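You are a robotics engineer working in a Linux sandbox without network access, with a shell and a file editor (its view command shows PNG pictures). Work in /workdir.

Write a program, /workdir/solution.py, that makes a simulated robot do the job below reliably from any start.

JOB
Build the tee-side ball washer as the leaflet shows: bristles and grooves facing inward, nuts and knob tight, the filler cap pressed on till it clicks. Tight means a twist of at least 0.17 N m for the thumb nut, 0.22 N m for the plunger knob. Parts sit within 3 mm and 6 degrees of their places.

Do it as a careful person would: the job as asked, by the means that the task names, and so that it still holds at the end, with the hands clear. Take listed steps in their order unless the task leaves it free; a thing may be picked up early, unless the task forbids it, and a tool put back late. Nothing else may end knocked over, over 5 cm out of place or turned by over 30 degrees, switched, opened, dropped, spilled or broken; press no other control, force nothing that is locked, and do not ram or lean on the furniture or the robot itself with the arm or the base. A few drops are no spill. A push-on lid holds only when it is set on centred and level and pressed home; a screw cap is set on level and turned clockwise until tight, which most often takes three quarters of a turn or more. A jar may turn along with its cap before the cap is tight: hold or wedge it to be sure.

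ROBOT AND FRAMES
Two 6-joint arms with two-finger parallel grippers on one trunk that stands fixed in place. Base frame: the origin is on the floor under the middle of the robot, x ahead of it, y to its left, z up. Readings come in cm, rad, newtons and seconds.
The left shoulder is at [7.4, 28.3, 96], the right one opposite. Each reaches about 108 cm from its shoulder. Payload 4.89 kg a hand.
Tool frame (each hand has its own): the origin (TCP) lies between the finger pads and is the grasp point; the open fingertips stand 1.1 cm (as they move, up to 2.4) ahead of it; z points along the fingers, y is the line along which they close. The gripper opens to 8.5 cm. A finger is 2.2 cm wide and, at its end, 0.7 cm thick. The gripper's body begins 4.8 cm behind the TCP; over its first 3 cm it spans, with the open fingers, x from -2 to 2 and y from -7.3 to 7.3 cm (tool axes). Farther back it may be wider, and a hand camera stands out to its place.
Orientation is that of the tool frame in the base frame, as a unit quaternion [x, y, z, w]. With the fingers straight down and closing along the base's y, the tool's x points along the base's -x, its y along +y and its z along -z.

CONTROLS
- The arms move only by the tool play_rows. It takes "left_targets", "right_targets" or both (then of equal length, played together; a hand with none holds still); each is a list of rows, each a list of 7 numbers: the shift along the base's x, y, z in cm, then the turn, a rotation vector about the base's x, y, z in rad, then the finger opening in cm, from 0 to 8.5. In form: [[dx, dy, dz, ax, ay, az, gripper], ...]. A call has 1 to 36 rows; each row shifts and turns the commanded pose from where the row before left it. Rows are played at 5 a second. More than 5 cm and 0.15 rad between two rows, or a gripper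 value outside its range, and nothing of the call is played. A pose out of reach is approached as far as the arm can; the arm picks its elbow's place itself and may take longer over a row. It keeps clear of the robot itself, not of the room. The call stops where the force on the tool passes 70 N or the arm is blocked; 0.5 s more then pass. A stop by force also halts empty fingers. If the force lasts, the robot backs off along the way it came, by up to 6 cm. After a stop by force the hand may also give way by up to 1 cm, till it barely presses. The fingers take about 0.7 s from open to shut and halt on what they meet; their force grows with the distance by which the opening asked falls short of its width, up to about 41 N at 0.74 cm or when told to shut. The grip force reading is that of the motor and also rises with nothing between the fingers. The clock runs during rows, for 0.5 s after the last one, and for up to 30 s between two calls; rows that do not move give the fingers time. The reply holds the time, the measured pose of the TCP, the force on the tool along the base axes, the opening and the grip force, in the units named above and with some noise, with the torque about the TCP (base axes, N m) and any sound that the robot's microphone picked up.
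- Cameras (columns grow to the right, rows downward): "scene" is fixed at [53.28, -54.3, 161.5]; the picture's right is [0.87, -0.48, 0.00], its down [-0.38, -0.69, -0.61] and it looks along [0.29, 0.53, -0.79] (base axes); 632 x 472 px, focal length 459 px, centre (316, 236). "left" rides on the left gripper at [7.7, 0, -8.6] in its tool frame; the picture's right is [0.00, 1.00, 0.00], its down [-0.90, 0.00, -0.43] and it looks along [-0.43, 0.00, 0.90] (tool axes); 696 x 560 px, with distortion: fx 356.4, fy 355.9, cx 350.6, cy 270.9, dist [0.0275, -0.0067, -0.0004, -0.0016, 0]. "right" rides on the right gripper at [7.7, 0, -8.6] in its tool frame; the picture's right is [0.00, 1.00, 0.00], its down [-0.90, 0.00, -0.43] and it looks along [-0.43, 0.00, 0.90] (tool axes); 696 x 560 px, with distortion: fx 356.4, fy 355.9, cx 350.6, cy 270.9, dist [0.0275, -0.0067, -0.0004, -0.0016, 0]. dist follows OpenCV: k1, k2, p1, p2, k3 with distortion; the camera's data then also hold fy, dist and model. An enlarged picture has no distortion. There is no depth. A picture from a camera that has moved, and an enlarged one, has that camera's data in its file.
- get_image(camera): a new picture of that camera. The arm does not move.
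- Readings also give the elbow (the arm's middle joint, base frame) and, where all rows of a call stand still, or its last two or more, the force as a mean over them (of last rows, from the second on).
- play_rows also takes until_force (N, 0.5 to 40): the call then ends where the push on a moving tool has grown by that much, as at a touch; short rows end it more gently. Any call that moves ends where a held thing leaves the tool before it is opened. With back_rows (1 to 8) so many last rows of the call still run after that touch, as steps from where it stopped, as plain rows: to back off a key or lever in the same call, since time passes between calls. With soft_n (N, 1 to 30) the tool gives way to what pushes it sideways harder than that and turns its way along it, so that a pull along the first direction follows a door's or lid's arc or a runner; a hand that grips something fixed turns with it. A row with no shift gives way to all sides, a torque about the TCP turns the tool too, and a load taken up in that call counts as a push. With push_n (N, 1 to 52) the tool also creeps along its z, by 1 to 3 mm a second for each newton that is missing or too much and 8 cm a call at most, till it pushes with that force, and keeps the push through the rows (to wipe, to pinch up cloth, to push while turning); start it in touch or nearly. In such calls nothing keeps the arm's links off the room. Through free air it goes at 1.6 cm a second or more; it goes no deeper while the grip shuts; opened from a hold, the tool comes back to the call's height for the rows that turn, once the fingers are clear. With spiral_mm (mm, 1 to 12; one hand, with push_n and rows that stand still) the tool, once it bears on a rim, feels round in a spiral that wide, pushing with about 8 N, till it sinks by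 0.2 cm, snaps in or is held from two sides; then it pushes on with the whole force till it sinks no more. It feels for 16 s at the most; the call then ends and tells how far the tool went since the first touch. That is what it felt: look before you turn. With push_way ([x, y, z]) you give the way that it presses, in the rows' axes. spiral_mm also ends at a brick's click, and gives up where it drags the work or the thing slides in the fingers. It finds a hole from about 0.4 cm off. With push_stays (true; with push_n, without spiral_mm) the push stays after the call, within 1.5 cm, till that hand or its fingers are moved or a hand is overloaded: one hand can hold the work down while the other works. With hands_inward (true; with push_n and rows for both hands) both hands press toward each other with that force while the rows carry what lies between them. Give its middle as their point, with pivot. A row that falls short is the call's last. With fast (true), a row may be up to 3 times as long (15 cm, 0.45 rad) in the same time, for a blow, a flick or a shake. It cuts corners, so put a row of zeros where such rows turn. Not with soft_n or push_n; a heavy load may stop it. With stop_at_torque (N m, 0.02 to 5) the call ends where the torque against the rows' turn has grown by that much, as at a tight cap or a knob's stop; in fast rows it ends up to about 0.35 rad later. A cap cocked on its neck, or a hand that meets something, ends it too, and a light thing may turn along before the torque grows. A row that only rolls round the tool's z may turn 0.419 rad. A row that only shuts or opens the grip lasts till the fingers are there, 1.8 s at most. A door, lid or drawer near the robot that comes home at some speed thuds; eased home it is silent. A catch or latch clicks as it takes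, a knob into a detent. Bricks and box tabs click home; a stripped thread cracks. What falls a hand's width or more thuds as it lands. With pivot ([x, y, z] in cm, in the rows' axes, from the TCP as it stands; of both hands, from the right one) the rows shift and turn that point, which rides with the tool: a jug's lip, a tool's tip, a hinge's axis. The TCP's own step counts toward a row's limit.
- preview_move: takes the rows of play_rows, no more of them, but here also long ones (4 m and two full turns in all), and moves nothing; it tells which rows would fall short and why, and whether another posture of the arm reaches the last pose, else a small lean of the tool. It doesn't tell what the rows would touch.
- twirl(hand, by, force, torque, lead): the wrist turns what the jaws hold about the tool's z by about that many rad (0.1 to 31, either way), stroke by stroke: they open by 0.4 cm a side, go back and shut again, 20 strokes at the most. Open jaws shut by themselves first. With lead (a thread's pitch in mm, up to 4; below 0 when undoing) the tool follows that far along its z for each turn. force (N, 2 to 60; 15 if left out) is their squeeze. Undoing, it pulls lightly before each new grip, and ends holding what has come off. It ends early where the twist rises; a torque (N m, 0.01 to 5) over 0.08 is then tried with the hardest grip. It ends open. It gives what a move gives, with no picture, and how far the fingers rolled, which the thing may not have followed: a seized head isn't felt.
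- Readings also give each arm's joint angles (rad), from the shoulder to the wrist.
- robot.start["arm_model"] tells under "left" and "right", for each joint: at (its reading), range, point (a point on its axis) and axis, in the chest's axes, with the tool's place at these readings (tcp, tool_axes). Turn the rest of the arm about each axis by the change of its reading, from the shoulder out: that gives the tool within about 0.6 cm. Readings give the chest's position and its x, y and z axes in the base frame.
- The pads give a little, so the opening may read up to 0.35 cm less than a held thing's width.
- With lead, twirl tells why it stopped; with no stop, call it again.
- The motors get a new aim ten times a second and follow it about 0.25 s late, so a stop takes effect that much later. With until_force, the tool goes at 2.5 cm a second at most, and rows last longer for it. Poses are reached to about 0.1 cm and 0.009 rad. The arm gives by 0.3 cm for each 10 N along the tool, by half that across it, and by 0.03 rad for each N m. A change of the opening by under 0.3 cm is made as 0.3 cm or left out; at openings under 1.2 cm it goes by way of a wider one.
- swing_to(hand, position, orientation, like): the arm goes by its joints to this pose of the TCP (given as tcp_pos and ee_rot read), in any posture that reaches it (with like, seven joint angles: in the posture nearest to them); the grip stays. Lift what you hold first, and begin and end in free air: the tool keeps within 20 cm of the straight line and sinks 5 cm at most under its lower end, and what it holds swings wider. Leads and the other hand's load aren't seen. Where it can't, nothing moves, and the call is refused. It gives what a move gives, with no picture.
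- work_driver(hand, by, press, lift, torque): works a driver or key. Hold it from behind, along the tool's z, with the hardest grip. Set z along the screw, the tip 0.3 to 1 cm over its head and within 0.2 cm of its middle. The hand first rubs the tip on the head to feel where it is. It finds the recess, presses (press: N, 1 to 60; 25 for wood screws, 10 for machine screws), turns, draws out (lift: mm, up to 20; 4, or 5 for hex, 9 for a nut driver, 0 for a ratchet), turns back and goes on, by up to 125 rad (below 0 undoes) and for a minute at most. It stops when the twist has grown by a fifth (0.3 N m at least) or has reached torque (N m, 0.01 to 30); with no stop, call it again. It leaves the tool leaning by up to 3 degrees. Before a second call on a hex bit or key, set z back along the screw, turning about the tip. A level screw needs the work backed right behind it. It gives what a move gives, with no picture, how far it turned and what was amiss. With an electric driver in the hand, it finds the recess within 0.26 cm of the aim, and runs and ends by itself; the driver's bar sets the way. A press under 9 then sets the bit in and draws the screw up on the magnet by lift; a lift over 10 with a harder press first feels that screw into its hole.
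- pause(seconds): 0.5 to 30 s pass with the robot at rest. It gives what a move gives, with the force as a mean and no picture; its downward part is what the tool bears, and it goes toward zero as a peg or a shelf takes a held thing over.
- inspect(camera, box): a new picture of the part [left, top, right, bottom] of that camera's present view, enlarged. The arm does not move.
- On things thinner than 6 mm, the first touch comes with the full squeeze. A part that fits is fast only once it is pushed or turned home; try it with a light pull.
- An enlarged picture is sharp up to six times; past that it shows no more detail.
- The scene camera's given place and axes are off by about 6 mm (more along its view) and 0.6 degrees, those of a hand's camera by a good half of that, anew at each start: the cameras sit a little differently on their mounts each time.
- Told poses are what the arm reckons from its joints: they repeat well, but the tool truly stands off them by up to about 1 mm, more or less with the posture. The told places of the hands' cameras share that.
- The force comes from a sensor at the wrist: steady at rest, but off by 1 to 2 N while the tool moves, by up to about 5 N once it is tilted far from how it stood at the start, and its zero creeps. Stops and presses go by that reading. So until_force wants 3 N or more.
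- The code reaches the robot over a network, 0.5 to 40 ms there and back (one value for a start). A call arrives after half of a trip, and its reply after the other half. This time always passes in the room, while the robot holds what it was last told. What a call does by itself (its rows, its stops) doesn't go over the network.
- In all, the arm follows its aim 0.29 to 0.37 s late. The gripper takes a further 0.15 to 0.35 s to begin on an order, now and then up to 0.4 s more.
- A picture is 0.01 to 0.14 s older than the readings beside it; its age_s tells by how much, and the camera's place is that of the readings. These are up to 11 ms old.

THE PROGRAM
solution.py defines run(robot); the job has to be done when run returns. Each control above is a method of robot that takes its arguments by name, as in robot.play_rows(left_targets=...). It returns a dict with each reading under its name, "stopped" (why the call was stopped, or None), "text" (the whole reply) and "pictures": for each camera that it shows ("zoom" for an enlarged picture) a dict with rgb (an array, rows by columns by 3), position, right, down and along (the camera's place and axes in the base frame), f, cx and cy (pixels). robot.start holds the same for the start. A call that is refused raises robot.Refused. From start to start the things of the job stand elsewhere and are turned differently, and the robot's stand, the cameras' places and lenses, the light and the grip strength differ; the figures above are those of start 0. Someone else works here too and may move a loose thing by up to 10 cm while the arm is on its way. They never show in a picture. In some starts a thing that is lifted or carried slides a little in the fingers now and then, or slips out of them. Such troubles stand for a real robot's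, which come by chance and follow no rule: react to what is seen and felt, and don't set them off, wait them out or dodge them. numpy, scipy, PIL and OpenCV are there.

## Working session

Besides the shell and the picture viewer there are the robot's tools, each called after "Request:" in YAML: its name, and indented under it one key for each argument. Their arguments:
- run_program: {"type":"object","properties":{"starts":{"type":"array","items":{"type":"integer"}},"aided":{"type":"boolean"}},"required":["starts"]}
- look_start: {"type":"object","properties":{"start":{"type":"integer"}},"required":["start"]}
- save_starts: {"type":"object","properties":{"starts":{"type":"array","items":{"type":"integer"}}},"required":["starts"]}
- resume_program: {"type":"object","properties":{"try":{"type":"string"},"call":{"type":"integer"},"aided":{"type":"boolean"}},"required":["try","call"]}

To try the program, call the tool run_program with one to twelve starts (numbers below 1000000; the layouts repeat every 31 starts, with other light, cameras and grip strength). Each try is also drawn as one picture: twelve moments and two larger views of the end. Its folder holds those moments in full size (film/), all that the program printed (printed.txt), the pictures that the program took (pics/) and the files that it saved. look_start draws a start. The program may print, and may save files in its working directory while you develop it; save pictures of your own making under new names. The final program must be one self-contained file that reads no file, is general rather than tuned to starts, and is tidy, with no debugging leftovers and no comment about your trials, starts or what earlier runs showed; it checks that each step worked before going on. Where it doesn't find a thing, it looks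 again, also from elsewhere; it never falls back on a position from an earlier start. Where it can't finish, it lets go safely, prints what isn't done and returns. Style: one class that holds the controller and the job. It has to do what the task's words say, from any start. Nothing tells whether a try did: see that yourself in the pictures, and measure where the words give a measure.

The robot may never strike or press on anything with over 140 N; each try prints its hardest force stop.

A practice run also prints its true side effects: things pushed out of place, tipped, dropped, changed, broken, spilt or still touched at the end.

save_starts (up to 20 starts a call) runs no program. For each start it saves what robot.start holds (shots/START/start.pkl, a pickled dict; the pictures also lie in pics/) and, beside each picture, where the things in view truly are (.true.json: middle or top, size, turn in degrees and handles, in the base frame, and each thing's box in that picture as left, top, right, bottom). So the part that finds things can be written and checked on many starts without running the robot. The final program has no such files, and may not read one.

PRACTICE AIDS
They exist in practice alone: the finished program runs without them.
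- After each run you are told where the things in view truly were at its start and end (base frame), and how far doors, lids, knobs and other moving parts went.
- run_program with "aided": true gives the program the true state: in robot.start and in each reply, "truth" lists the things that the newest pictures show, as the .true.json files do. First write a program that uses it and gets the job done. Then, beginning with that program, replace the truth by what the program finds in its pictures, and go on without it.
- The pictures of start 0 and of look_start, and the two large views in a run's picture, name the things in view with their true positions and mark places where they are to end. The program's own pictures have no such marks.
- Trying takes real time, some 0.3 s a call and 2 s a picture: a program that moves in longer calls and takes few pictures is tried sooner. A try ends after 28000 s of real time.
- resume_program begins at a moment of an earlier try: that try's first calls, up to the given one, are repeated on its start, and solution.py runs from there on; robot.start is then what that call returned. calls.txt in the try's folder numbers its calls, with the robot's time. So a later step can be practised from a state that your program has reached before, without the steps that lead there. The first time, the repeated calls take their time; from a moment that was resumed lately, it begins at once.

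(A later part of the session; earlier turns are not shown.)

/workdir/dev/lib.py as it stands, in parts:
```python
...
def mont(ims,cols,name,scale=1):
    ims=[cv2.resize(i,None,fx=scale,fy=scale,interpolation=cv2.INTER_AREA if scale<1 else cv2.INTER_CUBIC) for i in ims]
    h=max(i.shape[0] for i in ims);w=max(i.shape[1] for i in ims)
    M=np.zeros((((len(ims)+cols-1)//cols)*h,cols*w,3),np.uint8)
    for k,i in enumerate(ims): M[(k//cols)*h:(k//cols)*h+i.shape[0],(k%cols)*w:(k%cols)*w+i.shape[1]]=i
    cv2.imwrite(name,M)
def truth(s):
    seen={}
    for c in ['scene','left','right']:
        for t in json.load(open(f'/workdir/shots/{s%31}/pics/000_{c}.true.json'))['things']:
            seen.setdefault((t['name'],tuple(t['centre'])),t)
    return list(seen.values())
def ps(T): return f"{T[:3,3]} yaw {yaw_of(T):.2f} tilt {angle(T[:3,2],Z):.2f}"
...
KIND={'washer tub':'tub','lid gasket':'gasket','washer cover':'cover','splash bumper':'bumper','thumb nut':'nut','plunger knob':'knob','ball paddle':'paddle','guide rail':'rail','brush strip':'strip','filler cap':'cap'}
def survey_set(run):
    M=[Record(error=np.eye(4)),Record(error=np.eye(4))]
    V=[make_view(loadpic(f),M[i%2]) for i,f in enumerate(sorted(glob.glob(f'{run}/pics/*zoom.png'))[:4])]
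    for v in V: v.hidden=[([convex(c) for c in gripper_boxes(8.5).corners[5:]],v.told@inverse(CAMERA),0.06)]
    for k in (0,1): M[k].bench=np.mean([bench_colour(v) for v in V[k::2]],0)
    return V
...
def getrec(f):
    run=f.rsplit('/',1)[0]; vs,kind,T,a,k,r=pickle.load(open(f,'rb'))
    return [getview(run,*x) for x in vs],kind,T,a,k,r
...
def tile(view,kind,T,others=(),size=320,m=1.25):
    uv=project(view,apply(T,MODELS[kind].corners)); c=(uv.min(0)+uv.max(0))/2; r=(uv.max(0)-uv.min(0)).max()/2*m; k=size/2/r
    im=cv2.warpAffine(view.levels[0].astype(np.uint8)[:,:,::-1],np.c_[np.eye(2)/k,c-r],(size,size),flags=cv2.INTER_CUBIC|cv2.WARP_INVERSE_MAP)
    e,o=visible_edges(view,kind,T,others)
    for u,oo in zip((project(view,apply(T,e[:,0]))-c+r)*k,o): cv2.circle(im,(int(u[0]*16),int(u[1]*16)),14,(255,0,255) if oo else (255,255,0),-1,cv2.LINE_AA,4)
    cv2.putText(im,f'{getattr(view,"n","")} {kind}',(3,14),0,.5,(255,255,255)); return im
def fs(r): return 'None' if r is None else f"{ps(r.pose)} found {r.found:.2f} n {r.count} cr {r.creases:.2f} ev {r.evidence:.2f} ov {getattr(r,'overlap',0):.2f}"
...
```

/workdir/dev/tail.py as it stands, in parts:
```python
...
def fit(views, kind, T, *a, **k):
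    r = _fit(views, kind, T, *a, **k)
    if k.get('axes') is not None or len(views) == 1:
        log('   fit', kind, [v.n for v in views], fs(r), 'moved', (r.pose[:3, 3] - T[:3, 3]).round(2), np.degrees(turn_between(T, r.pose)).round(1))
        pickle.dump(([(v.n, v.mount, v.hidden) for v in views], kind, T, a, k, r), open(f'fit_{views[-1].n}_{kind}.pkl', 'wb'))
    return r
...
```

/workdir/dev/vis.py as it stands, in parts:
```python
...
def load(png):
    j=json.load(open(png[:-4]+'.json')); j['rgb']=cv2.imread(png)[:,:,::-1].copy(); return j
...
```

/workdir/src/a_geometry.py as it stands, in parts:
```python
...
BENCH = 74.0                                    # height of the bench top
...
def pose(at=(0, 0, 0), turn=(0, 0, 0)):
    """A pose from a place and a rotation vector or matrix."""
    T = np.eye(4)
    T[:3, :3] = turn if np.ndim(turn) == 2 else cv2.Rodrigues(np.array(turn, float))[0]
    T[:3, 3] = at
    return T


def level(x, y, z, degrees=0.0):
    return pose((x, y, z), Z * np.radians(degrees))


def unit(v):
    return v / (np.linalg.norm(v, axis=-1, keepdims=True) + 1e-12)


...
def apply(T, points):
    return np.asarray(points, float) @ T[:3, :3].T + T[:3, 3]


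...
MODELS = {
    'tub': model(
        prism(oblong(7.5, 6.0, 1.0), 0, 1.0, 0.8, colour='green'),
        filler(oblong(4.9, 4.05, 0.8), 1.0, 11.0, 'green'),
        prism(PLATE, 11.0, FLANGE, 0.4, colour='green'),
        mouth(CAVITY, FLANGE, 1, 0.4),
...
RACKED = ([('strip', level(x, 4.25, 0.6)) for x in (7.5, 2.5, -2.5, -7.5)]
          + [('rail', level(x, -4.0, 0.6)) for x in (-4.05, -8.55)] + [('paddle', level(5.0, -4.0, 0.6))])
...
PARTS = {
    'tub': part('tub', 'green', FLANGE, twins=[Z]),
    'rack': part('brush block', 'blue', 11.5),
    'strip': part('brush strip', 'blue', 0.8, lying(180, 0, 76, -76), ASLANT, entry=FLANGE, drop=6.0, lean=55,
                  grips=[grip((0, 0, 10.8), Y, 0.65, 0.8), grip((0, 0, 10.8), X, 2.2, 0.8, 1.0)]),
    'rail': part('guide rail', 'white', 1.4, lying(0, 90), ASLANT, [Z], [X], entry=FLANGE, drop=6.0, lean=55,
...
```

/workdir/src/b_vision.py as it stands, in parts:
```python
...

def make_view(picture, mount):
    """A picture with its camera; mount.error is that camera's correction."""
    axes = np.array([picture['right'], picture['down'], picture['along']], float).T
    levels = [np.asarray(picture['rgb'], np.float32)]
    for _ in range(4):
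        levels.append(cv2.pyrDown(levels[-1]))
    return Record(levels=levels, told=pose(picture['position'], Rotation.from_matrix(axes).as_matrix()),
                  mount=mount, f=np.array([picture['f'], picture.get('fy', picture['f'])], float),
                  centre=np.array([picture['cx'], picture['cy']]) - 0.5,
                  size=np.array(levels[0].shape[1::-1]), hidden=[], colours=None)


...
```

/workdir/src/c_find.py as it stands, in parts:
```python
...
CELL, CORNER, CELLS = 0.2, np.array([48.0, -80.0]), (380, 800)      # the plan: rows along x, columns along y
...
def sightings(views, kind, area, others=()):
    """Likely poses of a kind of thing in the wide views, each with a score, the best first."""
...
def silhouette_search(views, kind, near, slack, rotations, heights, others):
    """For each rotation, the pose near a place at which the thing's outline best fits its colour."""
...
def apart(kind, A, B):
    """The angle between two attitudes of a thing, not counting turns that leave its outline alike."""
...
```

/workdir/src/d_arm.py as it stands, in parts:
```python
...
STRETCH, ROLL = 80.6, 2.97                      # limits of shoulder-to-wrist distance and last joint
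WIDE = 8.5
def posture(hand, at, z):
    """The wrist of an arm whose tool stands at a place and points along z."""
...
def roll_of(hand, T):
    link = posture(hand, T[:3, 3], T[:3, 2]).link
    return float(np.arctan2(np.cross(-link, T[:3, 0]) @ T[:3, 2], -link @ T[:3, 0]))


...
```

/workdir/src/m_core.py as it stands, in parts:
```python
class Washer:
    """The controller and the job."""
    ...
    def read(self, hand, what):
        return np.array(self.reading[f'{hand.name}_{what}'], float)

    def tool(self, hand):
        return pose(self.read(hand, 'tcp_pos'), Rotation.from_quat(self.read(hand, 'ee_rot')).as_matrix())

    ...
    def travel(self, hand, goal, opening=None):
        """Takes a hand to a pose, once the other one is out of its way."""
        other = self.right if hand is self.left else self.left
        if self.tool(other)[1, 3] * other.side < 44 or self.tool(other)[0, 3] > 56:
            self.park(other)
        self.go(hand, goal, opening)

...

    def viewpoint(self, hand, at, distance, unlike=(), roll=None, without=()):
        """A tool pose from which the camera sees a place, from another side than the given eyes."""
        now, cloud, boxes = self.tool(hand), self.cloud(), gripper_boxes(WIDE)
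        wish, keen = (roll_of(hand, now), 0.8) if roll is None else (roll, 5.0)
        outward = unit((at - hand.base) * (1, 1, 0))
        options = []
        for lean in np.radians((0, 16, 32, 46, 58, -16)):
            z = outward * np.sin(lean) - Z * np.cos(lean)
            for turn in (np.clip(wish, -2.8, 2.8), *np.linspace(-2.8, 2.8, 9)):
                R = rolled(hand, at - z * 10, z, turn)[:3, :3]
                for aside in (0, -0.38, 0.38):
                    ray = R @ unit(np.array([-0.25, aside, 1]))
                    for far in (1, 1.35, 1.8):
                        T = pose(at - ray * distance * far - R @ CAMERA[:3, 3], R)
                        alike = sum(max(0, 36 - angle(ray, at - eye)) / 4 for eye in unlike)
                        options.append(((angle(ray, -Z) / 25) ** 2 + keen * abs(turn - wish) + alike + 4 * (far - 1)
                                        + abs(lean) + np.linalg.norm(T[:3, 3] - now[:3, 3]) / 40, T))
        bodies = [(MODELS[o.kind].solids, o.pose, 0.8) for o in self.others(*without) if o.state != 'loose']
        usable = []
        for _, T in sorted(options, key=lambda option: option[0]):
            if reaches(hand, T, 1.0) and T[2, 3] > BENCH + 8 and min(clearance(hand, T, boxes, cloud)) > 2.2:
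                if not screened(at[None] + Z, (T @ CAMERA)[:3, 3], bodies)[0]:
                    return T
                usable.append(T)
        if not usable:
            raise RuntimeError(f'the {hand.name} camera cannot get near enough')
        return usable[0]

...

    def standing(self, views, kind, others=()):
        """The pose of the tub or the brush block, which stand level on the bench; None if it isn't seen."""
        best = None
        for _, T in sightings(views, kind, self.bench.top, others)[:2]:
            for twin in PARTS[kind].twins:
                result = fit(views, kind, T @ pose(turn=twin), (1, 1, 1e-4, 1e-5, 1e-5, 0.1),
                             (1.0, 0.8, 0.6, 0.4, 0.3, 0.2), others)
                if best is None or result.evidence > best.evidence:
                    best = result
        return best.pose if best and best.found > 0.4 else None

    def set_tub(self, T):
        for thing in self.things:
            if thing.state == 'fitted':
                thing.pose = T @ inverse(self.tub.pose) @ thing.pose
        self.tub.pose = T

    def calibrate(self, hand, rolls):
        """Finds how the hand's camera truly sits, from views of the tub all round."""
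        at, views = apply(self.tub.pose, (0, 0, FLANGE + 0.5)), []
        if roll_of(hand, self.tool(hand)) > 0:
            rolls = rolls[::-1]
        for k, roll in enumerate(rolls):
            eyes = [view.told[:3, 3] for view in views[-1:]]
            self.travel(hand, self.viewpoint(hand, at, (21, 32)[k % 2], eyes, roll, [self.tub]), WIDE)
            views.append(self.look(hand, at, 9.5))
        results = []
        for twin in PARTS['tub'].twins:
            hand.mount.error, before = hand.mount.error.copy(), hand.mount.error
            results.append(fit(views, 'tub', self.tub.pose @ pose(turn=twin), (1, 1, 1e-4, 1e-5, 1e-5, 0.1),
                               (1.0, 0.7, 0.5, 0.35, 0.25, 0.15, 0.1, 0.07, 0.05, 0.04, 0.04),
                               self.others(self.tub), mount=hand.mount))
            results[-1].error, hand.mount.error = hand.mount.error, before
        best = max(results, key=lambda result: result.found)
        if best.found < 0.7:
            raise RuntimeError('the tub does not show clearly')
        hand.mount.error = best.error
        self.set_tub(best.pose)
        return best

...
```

```bash
cd /workdir; cat dev/lib.py; ls runs runs/011_start6 runs/011_start6/pics; cat runs/011_start6/log.txt; cat shots/0/pics/*scene*.true.json | head -80
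```

```text
import glob,json,sys,time,pickle
src=''.join(open(f).read() for f in sorted(glob.glob('/workdir/src/[a-y]_*.py')))
exec(compile(src,'main','exec'))
np.set_printoptions(precision=3,suppress=True,linewidth=170)
def loadpic(png):
    j=json.load(open(png[:-4]+'.json')); j['rgb']=cv2.imread(png)[:,:,::-1].copy(); return j
def overlay(view,items,k=1,others=()):
    im=cv2.resize(view.levels[0].astype(np.uint8)[:,:,::-1],None,fx=k,fy=k,interpolation=cv2.INTER_CUBIC)
    for kind,T in items:
        e,o=visible_edges(view,kind,T,others)
        for u,oo in zip((project(view,apply(T,e[:,0]))+.5)*k-.5,o):
            cv2.circle(im,(int(u[0]*16),int(u[1]*16)),18,(255,0,255) if oo else (255,255,0),-1,cv2.LINE_AA,4)
    return im
def mont(ims,cols,name,scale=1):
    ims=[cv2.resize(i,None,fx=scale,fy=scale,interpolation=cv2.INTER_AREA if scale<1 else cv2.INTER_CUBIC) for i in ims]
    h=max(i.shape[0] for i in ims);w=max(i.shape[1] for i in ims)
    M=np.zeros((((len(ims)+cols-1)//cols)*h,cols*w,3),np.uint8)
    for k,i in enumerate(ims): M[(k//cols)*h:(k//cols)*h+i.shape[0],(k%cols)*w:(k%cols)*w+i.shape[1]]=i
    cv2.imwrite(name,M)
def truth(s):
    seen={}
    for c in ['scene','left','right']:
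        for t in json.load(open(f'/workdir/shots/{s%31}/pics/000_{c}.true.json'))['things']:
            seen.setdefault((t['name'],tuple(t['centre'])),t)
    return list(seen.values())
def ps(T): return f"{T[:3,3]} yaw {yaw_of(T):.2f} tilt {angle(T[:3,2],Z):.2f}"
CC=dict(green=(0,200,0),red=(0,0,255),brass=(0,255,255),black=(255,0,255),wood=(30,70,140),white=(255,255,255),blue=(255,128,0),bench=(70,70,70))
def classimg(v):
    c=colours_of(v); return np.clip(sum(c[k][...,None]*np.array(x) for k,x in CC.items()),0,255).astype(np.uint8)
KIND={'washer tub':'tub','lid gasket':'gasket','washer cover':'cover','splash bumper':'bumper','thumb nut':'nut','plunger knob':'knob','ball paddle':'paddle','guide rail':'rail','brush strip':'strip','filler cap':'cap'}
def survey_set(run):
    M=[Record(error=np.eye(4)),Record(error=np.eye(4))]
    V=[make_view(loadpic(f),M[i%2]) for i,f in enumerate(sorted(glob.glob(f'{run}/pics/*zoom.png'))[:4])]
    for v in V: v.hidden=[([convex(c) for c in gripper_boxes(8.5).corners[5:]],v.told@inverse(CAMERA),0.06)]
    for k in (0,1): M[k].bench=np.mean([bench_colour(v) for v in V[k::2]],0)
    return V
def getview(run,n,mount,hidden):
    v=make_view(loadpic(f'{run}/pics/{n:03d}_zoom.png'),mount); v.hidden=hidden; v.n=n; return v
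def getrec(f):
    run=f.rsplit('/',1)[0]; vs,kind,T,a,k,r=pickle.load(open(f,'rb'))
    return [getview(run,*x) for x in vs],kind,T,a,k,r
def crop(im,view,kind,T,k=1,m=1.25):
    uv=(project(view,apply(T,MODELS[kind].corners))+.5)*k; c=(uv.min(0)+uv.max(0))/2; r=(uv.max(0)-uv.min(0)).max()/2*m
    return cv2.warpAffine(im,np.c_[np.eye(2)*r/160,c-r],(320,320),flags=cv2.INTER_LINEAR|cv2.WARP_INVERSE_MAP)
def tile(view,kind,T,others=(),size=320,m=1.25):
    uv=project(view,apply(T,MODELS[kind].corners)); c=(uv.min(0)+uv.max(0))/2; r=(uv.max(0)-uv.min(0)).max()/2*m; k=size/2/r
    im=cv2.warpAffine(view.levels[0].astype(np.uint8)[:,:,::-1],np.c_[np.eye(2)/k,c-r],(size,size),flags=cv2.INTER_CUBIC|cv2.WARP_INVERSE_MAP)
    e,o=visible_edges(view,kind,T,others)
    for u,oo in zip((project(view,apply(T,e[:,0]))-c+r)*k,o): cv2.circle(im,(int(u[0]*16),int(u[1]*16)),14,(255,0,255) if oo else (255,255,0),-1,cv2.LINE_AA,4)
    cv2.putText(im,f'{getattr(view,"n","")} {kind}',(3,14),0,.5,(255,255,255)); return im
def fs(r): return 'None' if r is None else f"{ps(r.pose)} found {r.found:.2f} n {r.count} cr {r.creases:.2f} ev {r.evidence:.2f} ov {getattr(r,'overlap',0):.2f}"
def picfile(run,n):
    calls=[int(l.split()[0]) for l in open(f'{run}/calls.txt') if l.split()[-1]=='inspect']
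    fs_=sorted(glob.glob(f'{run}/pics/*_zoom.png'),key=lambda f:int(f.split('/')[-1].split('_')[0]))
    return fs_[calls.index(n)-len(calls)]
def getview(run,n,mount,hidden):
    v=make_view(loadpic(picfile(run,n)),mount); v.hidden=hidden; v.n=n; return v
runs:
003_start0
004_start0
005_start9
006_start9
007_start9
008_start9
009_start9
010_start0
010_start2
010_start5
010_start6
011_start2
011_start6
011_start9

runs/011_start6:
calls.txt
film
film.png
log.txt
pics
printed.txt
solution.py

runs/011_start6/pics:
000_left.json
000_left.png
000_right.json
000_right.png
000_scene.json
000_scene.png
002_zoom.json
002_zoom.png
003_zoom.json
003_zoom.png
006_zoom.json
006_zoom.png
007_zoom.json
007_zoom.png
012_zoom.json
012_zoom.png
014_zoom.json
014_zoom.png
017_zoom.json
017_zoom.png
019_zoom.json
019_zoom.png
[15 26s]    EXC in calibrate RuntimeError('the tub does not show clearly')
[15 26s] Traceback (most recent call last):
  File "solution.py", line 1279, in run
    w.get_bearings()
    ~~~~~~~~~~~~~~^^
  File "solution.py", line 1194, in get_bearings
    self.calibrate(hand, (-2.2, -0.7, 0.7, 2.2))
    ~~~~~~~~~~~~~~^^^^^^^^^^^^^^^^^^^^^^^^^^^^^^
  File "solution.py", line 1240, in g
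    try: r = f(self, *a, **k)
             ~^^^^^^^^^^^^^^^
  File "solution.py", line 1132, in calibrate
    raise RuntimeError('the tub does not show clearly')
RuntimeError: the tub does not show clearly

{"time_s": 0.0, "things": [{"name": "washer tub", "centre": [86.9, 20.0, 81.5], "size": [15.0, 12.0, 15.1], "yaw": 177.0, "tilt": 0, "foot_top_z": [74.0, 89.1], "box": [258, 137, 329, 223]}, {"name": "brush strip", "centre": [73.8, 47.2, 80.4], "size": [2.2, 2.2, 11.6], "yaw": -91.0, "tilt": 1, "foot_top_z": [74.6, 86.2], "box": [196, 116, 208, 147]}, {"name": "brush strip", "centre": [73.7, 42.2, 80.4], "size": [2.2, 2.2, 11.6], "yaw": -91.0, "tilt": 1, "foot_top_z": [74.6, 86.2], "box": [203, 127, 214, 158]}, {"name": "brush strip", "centre": [73.6, 37.2, 80.4], "size": [2.2, 2.2, 11.6], "yaw": -91.0, "tilt": 1, "foot_top_z": [74.6, 86.2], "box": [209, 138, 222, 169]}, {"name": "brush strip", "centre": [73.6, 32.2, 80.4], "size": [2.2, 2.2, 11.6], "yaw": -91.0, "tilt": 1, "foot_top_z": [74.6, 86.2], "box": [216, 150, 231, 181]}, {"name": "guide rail", "centre": [66.1, 48.3, 80.4], "size": [1.6, 2.2, 11.6], "yaw": -91.0, "tilt": 0, "foot_top_z": [74.6, 86.2], "box": [165, 124, 177, 154]}, {"name": "guide rail", "centre": [66.1, 43.8, 80.4], "size": [1.6, 2.2, 11.6], "yaw": -91.0, "tilt": 0, "foot_top_z": [74.6, 86.2], "box": [170, 134, 185, 164]}, {"name": "ball paddle", "centre": [65.9, 34.8, 82.8], "size": [6.0, 1.0, 16.3], "yaw": -91.0, "tilt": 0, "foot_top_z": [74.6, 90.9], "box": [179, 142, 200, 190]}, {"name": "lid gasket", "centre": [91.7, -8.9, 74.9], "size": [13.6, 10.9, 0.4], "yaw": 9.0, "tilt": 6, "foot_top_z": [74.0, 75.8], "box": [335, 243, 408, 300]}, {"name": "washer cover", "centre": [66.5, -2.6, 75.6], "size": [13.6, 10.9, 3.2], "yaw": -31.0, "tilt":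 0, "foot_top_z": [74.0, 77.2], "box": [224, 274, 291, 322]}, {"name": "splash bumper", "centre": [87.6, -28.9, 75.4], "size": [7.6, 2.8, 0.9], "yaw": -62.0, "tilt": 0, "foot_top_z": [75.0, 75.9], "box": [390, 335, 430, 365]}, {"name": "thumb nut", "centre": [82.0, 4.8, 74.5], "size": [2.3, 2.3, 1.1], "yaw": -100.0, "tilt": 0, "foot_top_z": [74.0, 75.1], "box": [300, 241, 310, 251]}, {"name": "thumb nut", "centre": [96.2, -26.6, 74.5], "size": [2.3, 2.3, 1.1], "yaw": -97.0, "tilt": 0, "foot_top_z": [74.0, 75.1], "box": [430, 317, 442, 329]}, {"name": "thumb nut", "centre": [62.9, 17.8, 74.5], "size": [2.3, 2.3, 1.1], "yaw": -54.0, "tilt": 0, "foot_top_z": [74.0, 75.1], "box": [206, 235, 215, 245]}, {"name": "thumb nut", "centre": [71.1, -26.5, 75.5], "size": [2.3, 2.3, 1.1], "yaw": -78.0, "tilt": 0, "foot_top_z": [75.0, 76.1], "box": [326, 373, 338, 386]}, {"name": "plunger knob", "centre": [76.1, -37.0, 76.0], "size": [3.9, 3.9, 4.1], "yaw": -62.0, "tilt": 0, "foot_top_z": [74.0, 78.1], "box": [375, 402, 397, 425]}]}
```

View /workdir/start0/pics/000_scene.png

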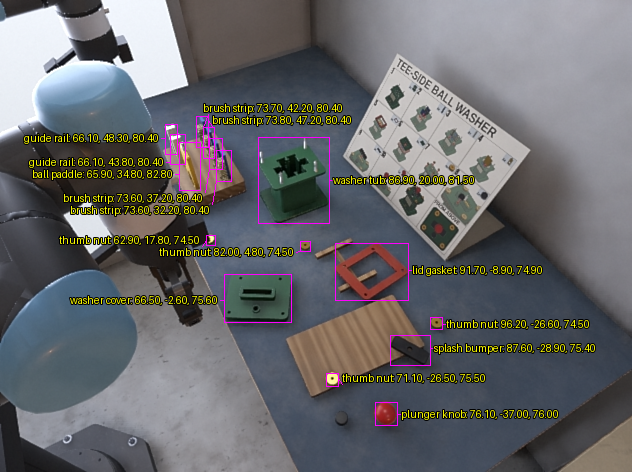

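```bash
cd /workdir; cat > dev/v1.py <<'E'
exec(open('/workdir/dev/lib.py').read())
run='runs/011_start6'
V=survey_set(run)
tt=[t for t in truth(6) if t['name']=='washer tub'][0]; print(tt)
for s,T in sightings(V,'tub',np.ones(CELLS,bool))[:3]:
    print(s,ps(T))
    for twin in PARTS['tub'].twins:
        r=fit(V,'tub',T@pose(turn=twin),(1,1,1e-4,1e-5,1e-5,0.1),(1.0,0.8,0.6,0.4,0.3,0.2)); print('   ',fs(r))
for s in range(31):
    tr=truth(s); d={}
    for t in tr: d.setdefault(KIND.get(t['name'],t['name']),[]).append(t)
    f=lambda t:f"({t['centre'][0]:.0f},{t['centre'][1]:.0f})"
    print(s,'tub',f(d['tub'][0]),d['tub'][0]['yaw'],'|',' '.join(k[:3]+''.join(f(t)+(f"t{t['tilt']}" if t['tilt']>2 else '') for t in d.get(k,[])[:1 if k in('strip','rail') else 4]) for k in ('strip','rail','paddle','gasket','cover','nut','cap','bumper','knob')))
E
python dev/v1.py
```

```text
{'name': 'washer tub', 'centre': [76.7, -2.2, 81.5], 'size': [15.0, 12.0, 15.1], 'yaw': -11.0, 'tilt': 0, 'foot_top_z': [74.0, 89.1]}
0.5115002393722534 [78.8 -1.6 74. ] yaw 78.00 tilt 0.00
    [78.819 -0.973 74.   ] yaw 79.28 tilt 0.00 found 0.49 n 1114 cr 0.00 ev -0.06 ov 0.00
    [78.774 -1.019 74.   ] yaw -100.38 tilt 0.00 found 0.45 n 1124 cr 0.00 ev -0.22 ov 0.00
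0.3607594072818756 [73.  -0.4 74. ] yaw 78.00 tilt 0.00
    [73.133 -0.242 74.   ] yaw 78.89 tilt 0.00 found 0.36 n 1013 cr 0.00 ev -0.60 ov 0.00
    [73.243 -0.07  74.   ] yaw -101.10 tilt 0.00 found 0.41 n 1031 cr 0.00 ev -0.39 ov 0.00
0.34253156185150146 [ 73.4 -26.8  74. ] yaw 48.00 tilt 0.00
    [ 73.319 -26.849  74.   ] yaw 49.77 tilt 0.00 found 0.37 n 882 cr 0.00 ev -0.47 ov 0.00
    [ 73.591 -26.573  74.   ] yaw -132.67 tilt 0.00 found 0.39 n 885 cr 0.00 ev -0.39 ov 0.00
0 tub (87,20) 177.0 | str(74,47) rai(66,48) pad(66,35) gas(92,-9)t6 cov(66,-3) nut(82,5)(96,-27)(63,18)(71,-26) cap bum(88,-29) kno(76,-37)
1 tub (71,12) 133.0 | str(79,48) rai(72,44) pad(79,33) gas(84,-16)t8 cov(66,-9) nut(70,-36)(64,-19)(76,-38)(88,-26) cap bum(100,-31) kno(89,-31)
2 tub (88,14) 15.0 | str(79,44) rai(71,45) pad(71,31) gas(96,-10) cov(75,-7) nut(73,19)(68,-38)(71,-26)(95,-30)t63 cap bum(87,-24) kno(102,7)
3 tub (74,6) 124.0 | str(90,37) rai(84,42) pad(77,30) gas(94,-8)t6 cov(70,-14) nut(80,-14)(91,-46)(74,-37)(62,-28) cap bum(80,-46) kno(66,-40)
4 tub (85,20) 97.0 | str(84,51) rai(77,51) pad(78,38) gas(92,-3)t6 cov(69,4) nut(72,-14)(79,-34)(72,20)(63,-32) cap bum(80,-7) kno(89,-16)
5 tub (87,8) -23.0 | str(96,37) rai(89,40) pad(86,27) gas(92,-8)t6 cov(73,-11) nut(63,-20)(74,-25)(96,-43)(90,-42) cap bum(68,-39)t12 kno(81,-44)
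6 tub (77,-2) -11.0 | str(83,28) rai(75,30) pad(75,16) gas(100,-23)t7 cov(74,-24) nut(99,-49)(67,-39)(78,-48)t58(72,-53) cap bum(89,-54)t13 kno(88,-25)
7 tub (74,13) 78.0 | str(89,47) rai(82,51) pad(77,38) gas(90,16) cov(66,-4) nut(84,-35)(93,-13)t60(99,-24)(80,-19) cap bum(69,-15) kno(71,-34)
8 tub (85,-8) 89.0 | str(91,25) rai(83,25) pad(85,12) gas(81,-25)t6 cov(67,0) nut(68,-12)(63,-10)(64,-55)(97,-40) cap bum(91,-48)t15 kno(83,-42)
9 tub (72,19) -87.0 | str(78,49) rai(70,49) pad(71,36) gas(96,21) cov(70,-1) nut(79,-10)(64,-34)(66,-17)(61,-9) cap bum(88,-33) kno(72,-35)t180
10 tub (76,16) -80.0 | str(78,49) rai(70,50) pad(69,37) gas(95,-6)t6 cov(68,-6) nut(86,-18)(62,-26)(93,12)(104,-18) cap bum(77,-29)t15 kno(74,-37)
11 tub (83,11) -117.0 | str(83,42) rai(76,44) pad(74,31) gas(67,-26) cov(74,-10) nut(101,-33)(76,-41)(79,-36)(90,-29) cap bum(101,-40) kno(90,-21)
12 tub (74,5) -71.0 | str(78,42) rai(70,43) pad(70,29) gas(94,-13)t7 cov(67,-14) nut(89,-30)(93,-25)t30(72,-37)(62,-31) cap bum(82,-44) kno(94,-42)
13 tub (91,6) 142.0 | str(87,41) rai(80,44) pad(76,31) gas(88,-14) cov(72,-3) nut(91,-28)(61,-35)(63,-40)(101,-35) cap bum(86,-44) kno(63,-18)
14 tub (81,-2) -92.0 | str(77,29) rai(69,28) pad(73,15) gas(96,2) cov(66,-12) nut(78,-28)(84,-36)(105,-28)(67,-24) cap bum(84,-50)t13 kno(63,-46)
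15 tub (79,18) -100.0 | str(84,54) rai(76,52) pad(81,39) gas(96,17) cov(68,0) nut(102,-12)(72,-29)t32(63,-13)(81,-33) cap(67,-19) bum(98,-32) kno
16 tub (79,5) 80.0 | str(84,37) rai(77,41) pad(72,28) gas(96,-13)t6 cov(74,-13) nut(75,-43)(82,-27)(85,-44)(62,4) cap bum(102,-42) kno(104,-27)
17 tub (72,10) -9.0 | str(82,41) rai(77,46) pad(68,36) gas(85,-15)t7 cov(68,-7) nut(72,-18)(71,-26)(62,-20)(87,-41) cap bum(76,-44) kno(87,-29)
18 tub (81,5) 86.0 | str(85,42) rai(77,43) pad(77,30) gas(96,-12)t6 cov(70,-12) nut(80,-8)(71,-23)(86,-24)t29(63,-39) cap bum(79,-46) kno(99,-36)
19 tub (83,8) -50.0 | str(79,40) rai(71,43) pad(69,29) gas(91,-13) cov(65,2) nut(67,-15)(84,-24)(76,-8)(109,-17) cap bum(75,-16) kno(73,-31)
20 tub (68,5) -111.0 | str(81,37) rai(75,42) pad(68,30) gas(91,5) cov(70,-14) nut(79,-43)(66,-36)t90(71,-45)(86,-42) cap bum(84,-28) kno(100,-26)
21 tub (88,19) 175.0 | str(80,49) rai(72,47) pad(78,35) gas(93,-5)t8 cov(65,-4) nut(98,-19)(79,-24)(85,-26)(62,-32) cap bum(84,8) kno(83,-17)
22 tub (87,1) 155.0 | str(83,33) rai(77,37) pad(71,25) gas(96,-18) cov(80,-20) nut(65,-32)(73,-8)(73,-32)(70,-19) cap bum(90,-49) kno(79,-52)
23 tub (90,5) 54.0 | str(91,35) rai(86,41) pad(77,30) gas(86,-14) cov(69,-1) nut(75,-46)(70,-43)(83,-44)(81,-34) cap bum(73,-15) kno(96,-38)
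24 tub (81,5) -85.0 | str(74,42) rai(67,39) pad(74,28) gas(99,-17)t5 cov(70,-12) nut(100,-34)(85,-37)(91,-46)(79,-21) cap bum(83,-11)t37 kno(75,-43)
25 tub (95,13) -6.0 | str(80,41) rai(73,44) pad(70,31) gas(96,-11)t7 cov(73,13) nut(73,-19)(70,-0)(72,-48)(85,-47) cap bum(67,-12) kno(80,-26)
26 tub (86,11) 3.0 | str(85,37) rai(77,38) pad(77,25) gas(90,-6)t7 cov(69,-12) nut(72,4)(61,-30)(87,-34)(98,-21) cap bum(65,-23)t16 kno(101,-34)
27 tub (91,9) -19.0 | str(83,40) rai(76,42) pad(73,29) gas(91,-16)t8 cov(69,-4) nut(76,-16)(70,-15)(72,-43)(81,-42) cap bum(60,-16) kno(79,-48)
28 tub (78,16) -42.0 | str(84,51) rai(77,48) pad(83,36) gas(93,-13)t7 cov(70,-4) nut(82,-36)(74,-35)(65,10)(74,-29)t32 cap bum(64,-33) kno(98,9)
29 tub (71,-0) -169.0 | str(91,40) rai(83,38) pad(88,26) gas(93,-15)t6 cov(93,8) nut(75,-45)(88,-30)(66,-18)(80,-44) cap bum(62,-34) kno(102,-40)
30 tub (89,7) -145.0 | str(89,42) rai(82,42) pad(84,29) gas(86,-13) cov(68,-6) nut(105,-37)(80,-42)(84,-31)(89,-40)t180 cap bum(61,-35) kno(97,-13)
```

```bash
cd /workdir; cat > dev/v2.py <<'E'
exec(open('/workdir/dev/lib.py').read())
st=pickle.load(open('shots/0/start.pkl','rb'))
print(st['arm_model']['left'])
for s in (0,1,2,3,4,5):
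    st=pickle.load(open(f'shots/{s}/start.pkl','rb'))
    chest=pose(st['chest position'],np.array(st['chest axes'],float).T)
    print(s,st['chest position'],[apply(chest,st['arm_model'][n]['point'][0]) for n in('left','right')])
h=Record(base=apply(chest,st['arm_model']['left']['point'][0]),side=1)
for z in (76,80,85,88,90,93,97,100,105):
    out=[]
    for lean in (0,15,30,45,60):
        d=60
        while posture(h,h.base*(1,1,0)+(d,0,z),np.array([np.sin(np.radians(lean)),0,-np.cos(np.radians(lean))])).stretch<STRETCH: d+=.2
        out.append(round(d,1))
    print(z,out)
E
python dev/v2.py
```

```text
{'at': [-0.1028, 0.02147, 0.0, 1.7565, 1.77797, 1.56992, -0.10297], 'range': [[-2.96706, 2.96706], [-1.65806, 1.95477], [0.0, 0.0], [0.03491, 2.86234], [-1.15192, 4.76475], [-2.96706, 2.96706], [-3.05433, 3.05433]], 'point': [[6.0, 42.0, 0.0], [7.42, 28.27, 0.0], [7.42, 28.27, 0.0], [6.98, 41.4, 42.49], [45.14, 45.34, 34.42], [46.44, 32.7, 34.42], [56.39, 33.72, 24.42]], 'axis': [[0.0, 0.0, -1.0], [-0.1027, 0.9947, 0.0], [0.0, 0.0, 0.0], [-0.1027, 0.9947, 0.0], [0.1027, -0.9947, 0.0], [0.9947, 0.1027, -0.0001], [0.0, 0.0009, 1.0]], 'slides': [False, False, False, False, False, False, False], 'tcp': [56.39, 33.71, 10.22], 'tool_axes': [[-1.0, 0.0001, 0.0], [0.0001, 1.0, -0.0009], [0.0, -0.0009, -1.0]]}
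0 [0.01, -0.0, 96.02] [array([ 6.027, 41.998, 96.02 ]), array([  5.993, -42.002,  96.02 ])]
1 [-0.01, -0.0, 96.0] [array([ 6.007, 41.998, 96.   ]), array([  5.973, -42.002,  96.   ])]
2 [-0.01, -0.01, 96.0] [array([ 6.007, 41.988, 96.   ]), array([  5.973, -42.012,  96.   ])]
3 [0.01, 0.01, 96.01] [array([ 6.027, 42.008, 96.01 ]), array([  5.993, -41.992,  96.01 ])]
4 [0.0, -0.02, 96.01] [array([ 6.  , 41.98, 96.01]), array([  6.  , -42.02,  96.01])]
5 [-0.03, -0.03, 96.01] [array([ 5.987, 41.968, 96.01 ]), array([  5.953, -42.032,  96.01 ])]
76 [91.6, 97.6, 102.4, 105.4, 106.0]
80 [91.2, 97.4, 102.4, 105.8, 106.8]
85 [90.6, 97.0, 102.4, 106.0, 107.4]
88 [90.0, 96.6, 102.0, 106.0, 107.6]
90 [89.6, 96.2, 101.8, 105.8, 107.8]
93 [88.8, 95.6, 101.4, 105.6, 107.8]
97 [87.6, 94.6, 100.6, 105.2, 107.6]
100 [86.6, 93.8, 100.0, 104.8, 107.4]
105 [84.6, 92.0, 98.6, 103.6, 106.8]
```

```bash
cd /workdir; python - <<'E'
import re
p='src/m_core.py'; s=open(p).read()
a=s.index("    def standing(self"); b=s.index("    def set_tub(")
s=s[:a]+'''    def standing(self, views, kind, others=()):
        """The pose of the tub or the brush block, which stand level on the bench; None if it isn't seen."""
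        shape, starts = MODELS[kind], []
        turns = [level(0, 0, 0, degrees) for degrees in range(0, 360 // len(PARTS[kind].twins), 5)]
        for _, T in sightings(views, kind, self.bench.top, others)[:2]:
            starts += silhouette_search(views, kind, apply(T, shape.middle), 4.0, turns, [BENCH + shape.middle[2]],
                                        others)
        chosen = []
        for _, T in sorted(starts, key=lambda start: -start[0]):
            if len(chosen) < 4 and all(apart(kind, T, other) > 18 or np.linalg.norm(T[:3, 3] - other[:3, 3]) > 3
                                       for other in chosen):
                chosen.append(T)
        results = [fit(views, kind, T @ pose(turn=twin), ON_BENCH, (1.0, 0.8, 0.6, 0.4, 0.3, 0.2), others)
                   for T in chosen for twin in PARTS[kind].twins]
        best = max(results, key=lambda result: result.evidence, default=None)
        return best.pose if best and best.found > 0.4 else None

'''+s[b:]
s=s.replace("(1, 1, 1e-4, 1e-5, 1e-5, 0.1)","ON_BENCH")
s=s.replace('''    def viewpoint(self, hand, at, distance, unlike=(), roll=None, without=()):''','''    def viewpoint(self, hand, at, distance, unlike=(), roll=None, slant=0.0, without=()):''')
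s=s.replace("z = outward * np.sin(lean) - Z * np.cos(lean)","z = unit(outward * np.sin(lean) - Z * np.cos(lean) + slant * np.cross(Z, outward))")
s=s.replace('''    def calibrate(self, hand, rolls):''','''    def calibrate(self, hand):''')
s=s.replace('''        if roll_of(hand, self.tool(hand)) > 0:
            rolls = rolls[::-1]
        for k, roll in enumerate(rolls):
            eyes = [view.told[:3, 3] for view in views[-1:]]
            self.travel(hand, self.viewpoint(hand, at, (21, 32)[k % 2], eyes, roll, [self.tub]), WIDE)
''','''        for distance, roll, slant in ((21, -2.4, 0), (30, -1.2, 0.5), (21, 0, -0.5), (30, 1.2, 0.5), (21, 2.4, 0)):
            eyes = [view.told[:3, 3] for view in views[-1:]]
            self.travel(hand, self.viewpoint(hand, at, distance, eyes, roll, slant * hand.side, [self.tub]), WIDE)
''')
s=s.replace("self.calibrate(hand, (-2.2, -0.7, 0.7, 2.2))","self.calibrate(hand)")
open(p,'w').write(s)
p='src/b_vision.py'; s=open(p).read()
s=s.replace('''def make_view(''','''ON_BENCH = (1, 1, 1e-4, 1e-5, 1e-5, 0.1)        # the spread of a thing that stands level on the bench
FINE = (0.25, 0.15, 0.1, 0.07, 0.05, 0.04)      # how far from the model an edge is sought, round by round


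def make_view(''',1)
open(p,'w').write(s)
E
cat > dev/v3.py <<'E'
exec(open('/workdir/dev/lib.py').read())
w=Washer.__new__(Washer); w.bench=Record(top=np.ones(CELLS,bool))
for run in ['011_start6','011_start2','011_start9','010_start0','010_start5']:
    V=survey_set('runs/'+run); s=int(run.split('start')[1]); t=time.time()
    T=w.standing(V,'tub'); R=w.standing(V,'rack',[Record(kind='tub',pose=T)])
    tt=[x for x in truth(s) if x['name']=='washer tub'][0]; pp=[x for x in truth(s) if x['name']=='ball paddle'][0]
    print(run,ps(T),tt['centre'],tt['yaw'],'|',ps(R@RACKED[-1][1]),pp['centre'],pp['yaw'],round(time.time()-t,1))
E
python dev/v3.py
cat > dev/v4.py <<'E'
exec(open('/workdir/dev/lib.py').read())
ims=[]
for f in sorted(glob.glob('runs/011_start[29]/rec_*')):
    if any(k in f for k in ('cap','bumper','knob')) or ('nut' in f and len(ims)%4==0):
        V,kind,T,a,k,r=getrec(f); print(f,fs(r))
        for v in V: ims.append(tile(v,kind,r.pose,size=380,m=1.15))
mont(ims[:16],4,'pics/m.png')
E
python dev/v4.py
```

```text
011_start6 [77.193 -2.126 74.   ] yaw -11.24 tilt 0.00 [76.7, -2.2, 81.5] -11.0 | [75.659 15.919 74.6  ] yaw -91.34 tilt 0.00 [75.1, 16.0, 82.8] -92.0 3.2
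011_start2 [88.182 13.554 74.   ] yaw 14.74 tilt 0.00 [88.1, 13.6, 81.5] 15.0 | [71.273 31.153 74.6  ] yaw -91.22 tilt 0.00 [71.1, 31.2, 82.8] -91.0 2.7
011_start9 [72.477 19.308 74.   ] yaw -86.21 tilt 0.00 [72.2, 19.3, 81.5] -87.0 | [71.408 35.631 74.6  ] yaw -84.41 tilt 0.00 [71.1, 35.6, 82.8] -84.0 2.7
010_start0 [87.011 19.674 74.   ] yaw 177.19 tilt 0.00 [86.9, 20.0, 81.5] 177.0 | [66.03  34.343 74.6  ] yaw -90.47 tilt 0.00 [65.9, 34.8, 82.8] -91.0 2.8
010_start5 [86.1    8.587 74.   ] yaw -23.15 tilt 0.00 [86.6, 8.2, 81.5] -23.0 | [86.187 26.26  74.6  ] yaw -103.29 tilt 0.00 [85.6, 26.7, 82.8] -103.0 2.9
runs/011_start2/rec_41_knob.pkl [101.654   7.125  74.088] yaw -1.67 tilt 0.95 found 0.78 n 110 cr 0.00 ev 0.26 ov 0.92
runs/011_start2/rec_45_bumper.pkl [ 86.803 -23.846  75.054] yaw 164.40 tilt 7.57 found 0.90 n 211 cr 0.70 ev 0.78 ov 0.83
runs/011_start2/rec_49_cap.pkl [ 84.24  -41.172  73.877] yaw -4.00 tilt 7.32 found 0.92 n 116 cr 0.71 ev 0.44 ov 0.70
runs/011_start9/rec_43_knob.pkl [ 71.783 -34.837  78.192] yaw -0.48 tilt 179.30 found 0.66 n 163 cr 0.65 ev 0.25 ov 0.91
runs/011_start9/rec_47_bumper.pkl [ 88.178 -33.047  73.98 ] yaw 27.48 tilt 1.67 found 0.68 n 212 cr 0.68 ev 0.37 ov 0.60
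runs/011_start9/rec_51_cap.pkl [ 96.666 -11.773  73.752] yaw 3.57 tilt 2.62 found 0.85 n 116 cr 0.76 ev 0.38 ov 0.76
runs/011_start9/rec_55_nut.pkl [ 66.05  -17.392  75.048] yaw 1.17 tilt 1.79 found 0.76 n 126 cr 0.84 ev 0.36 ov 0.85
```

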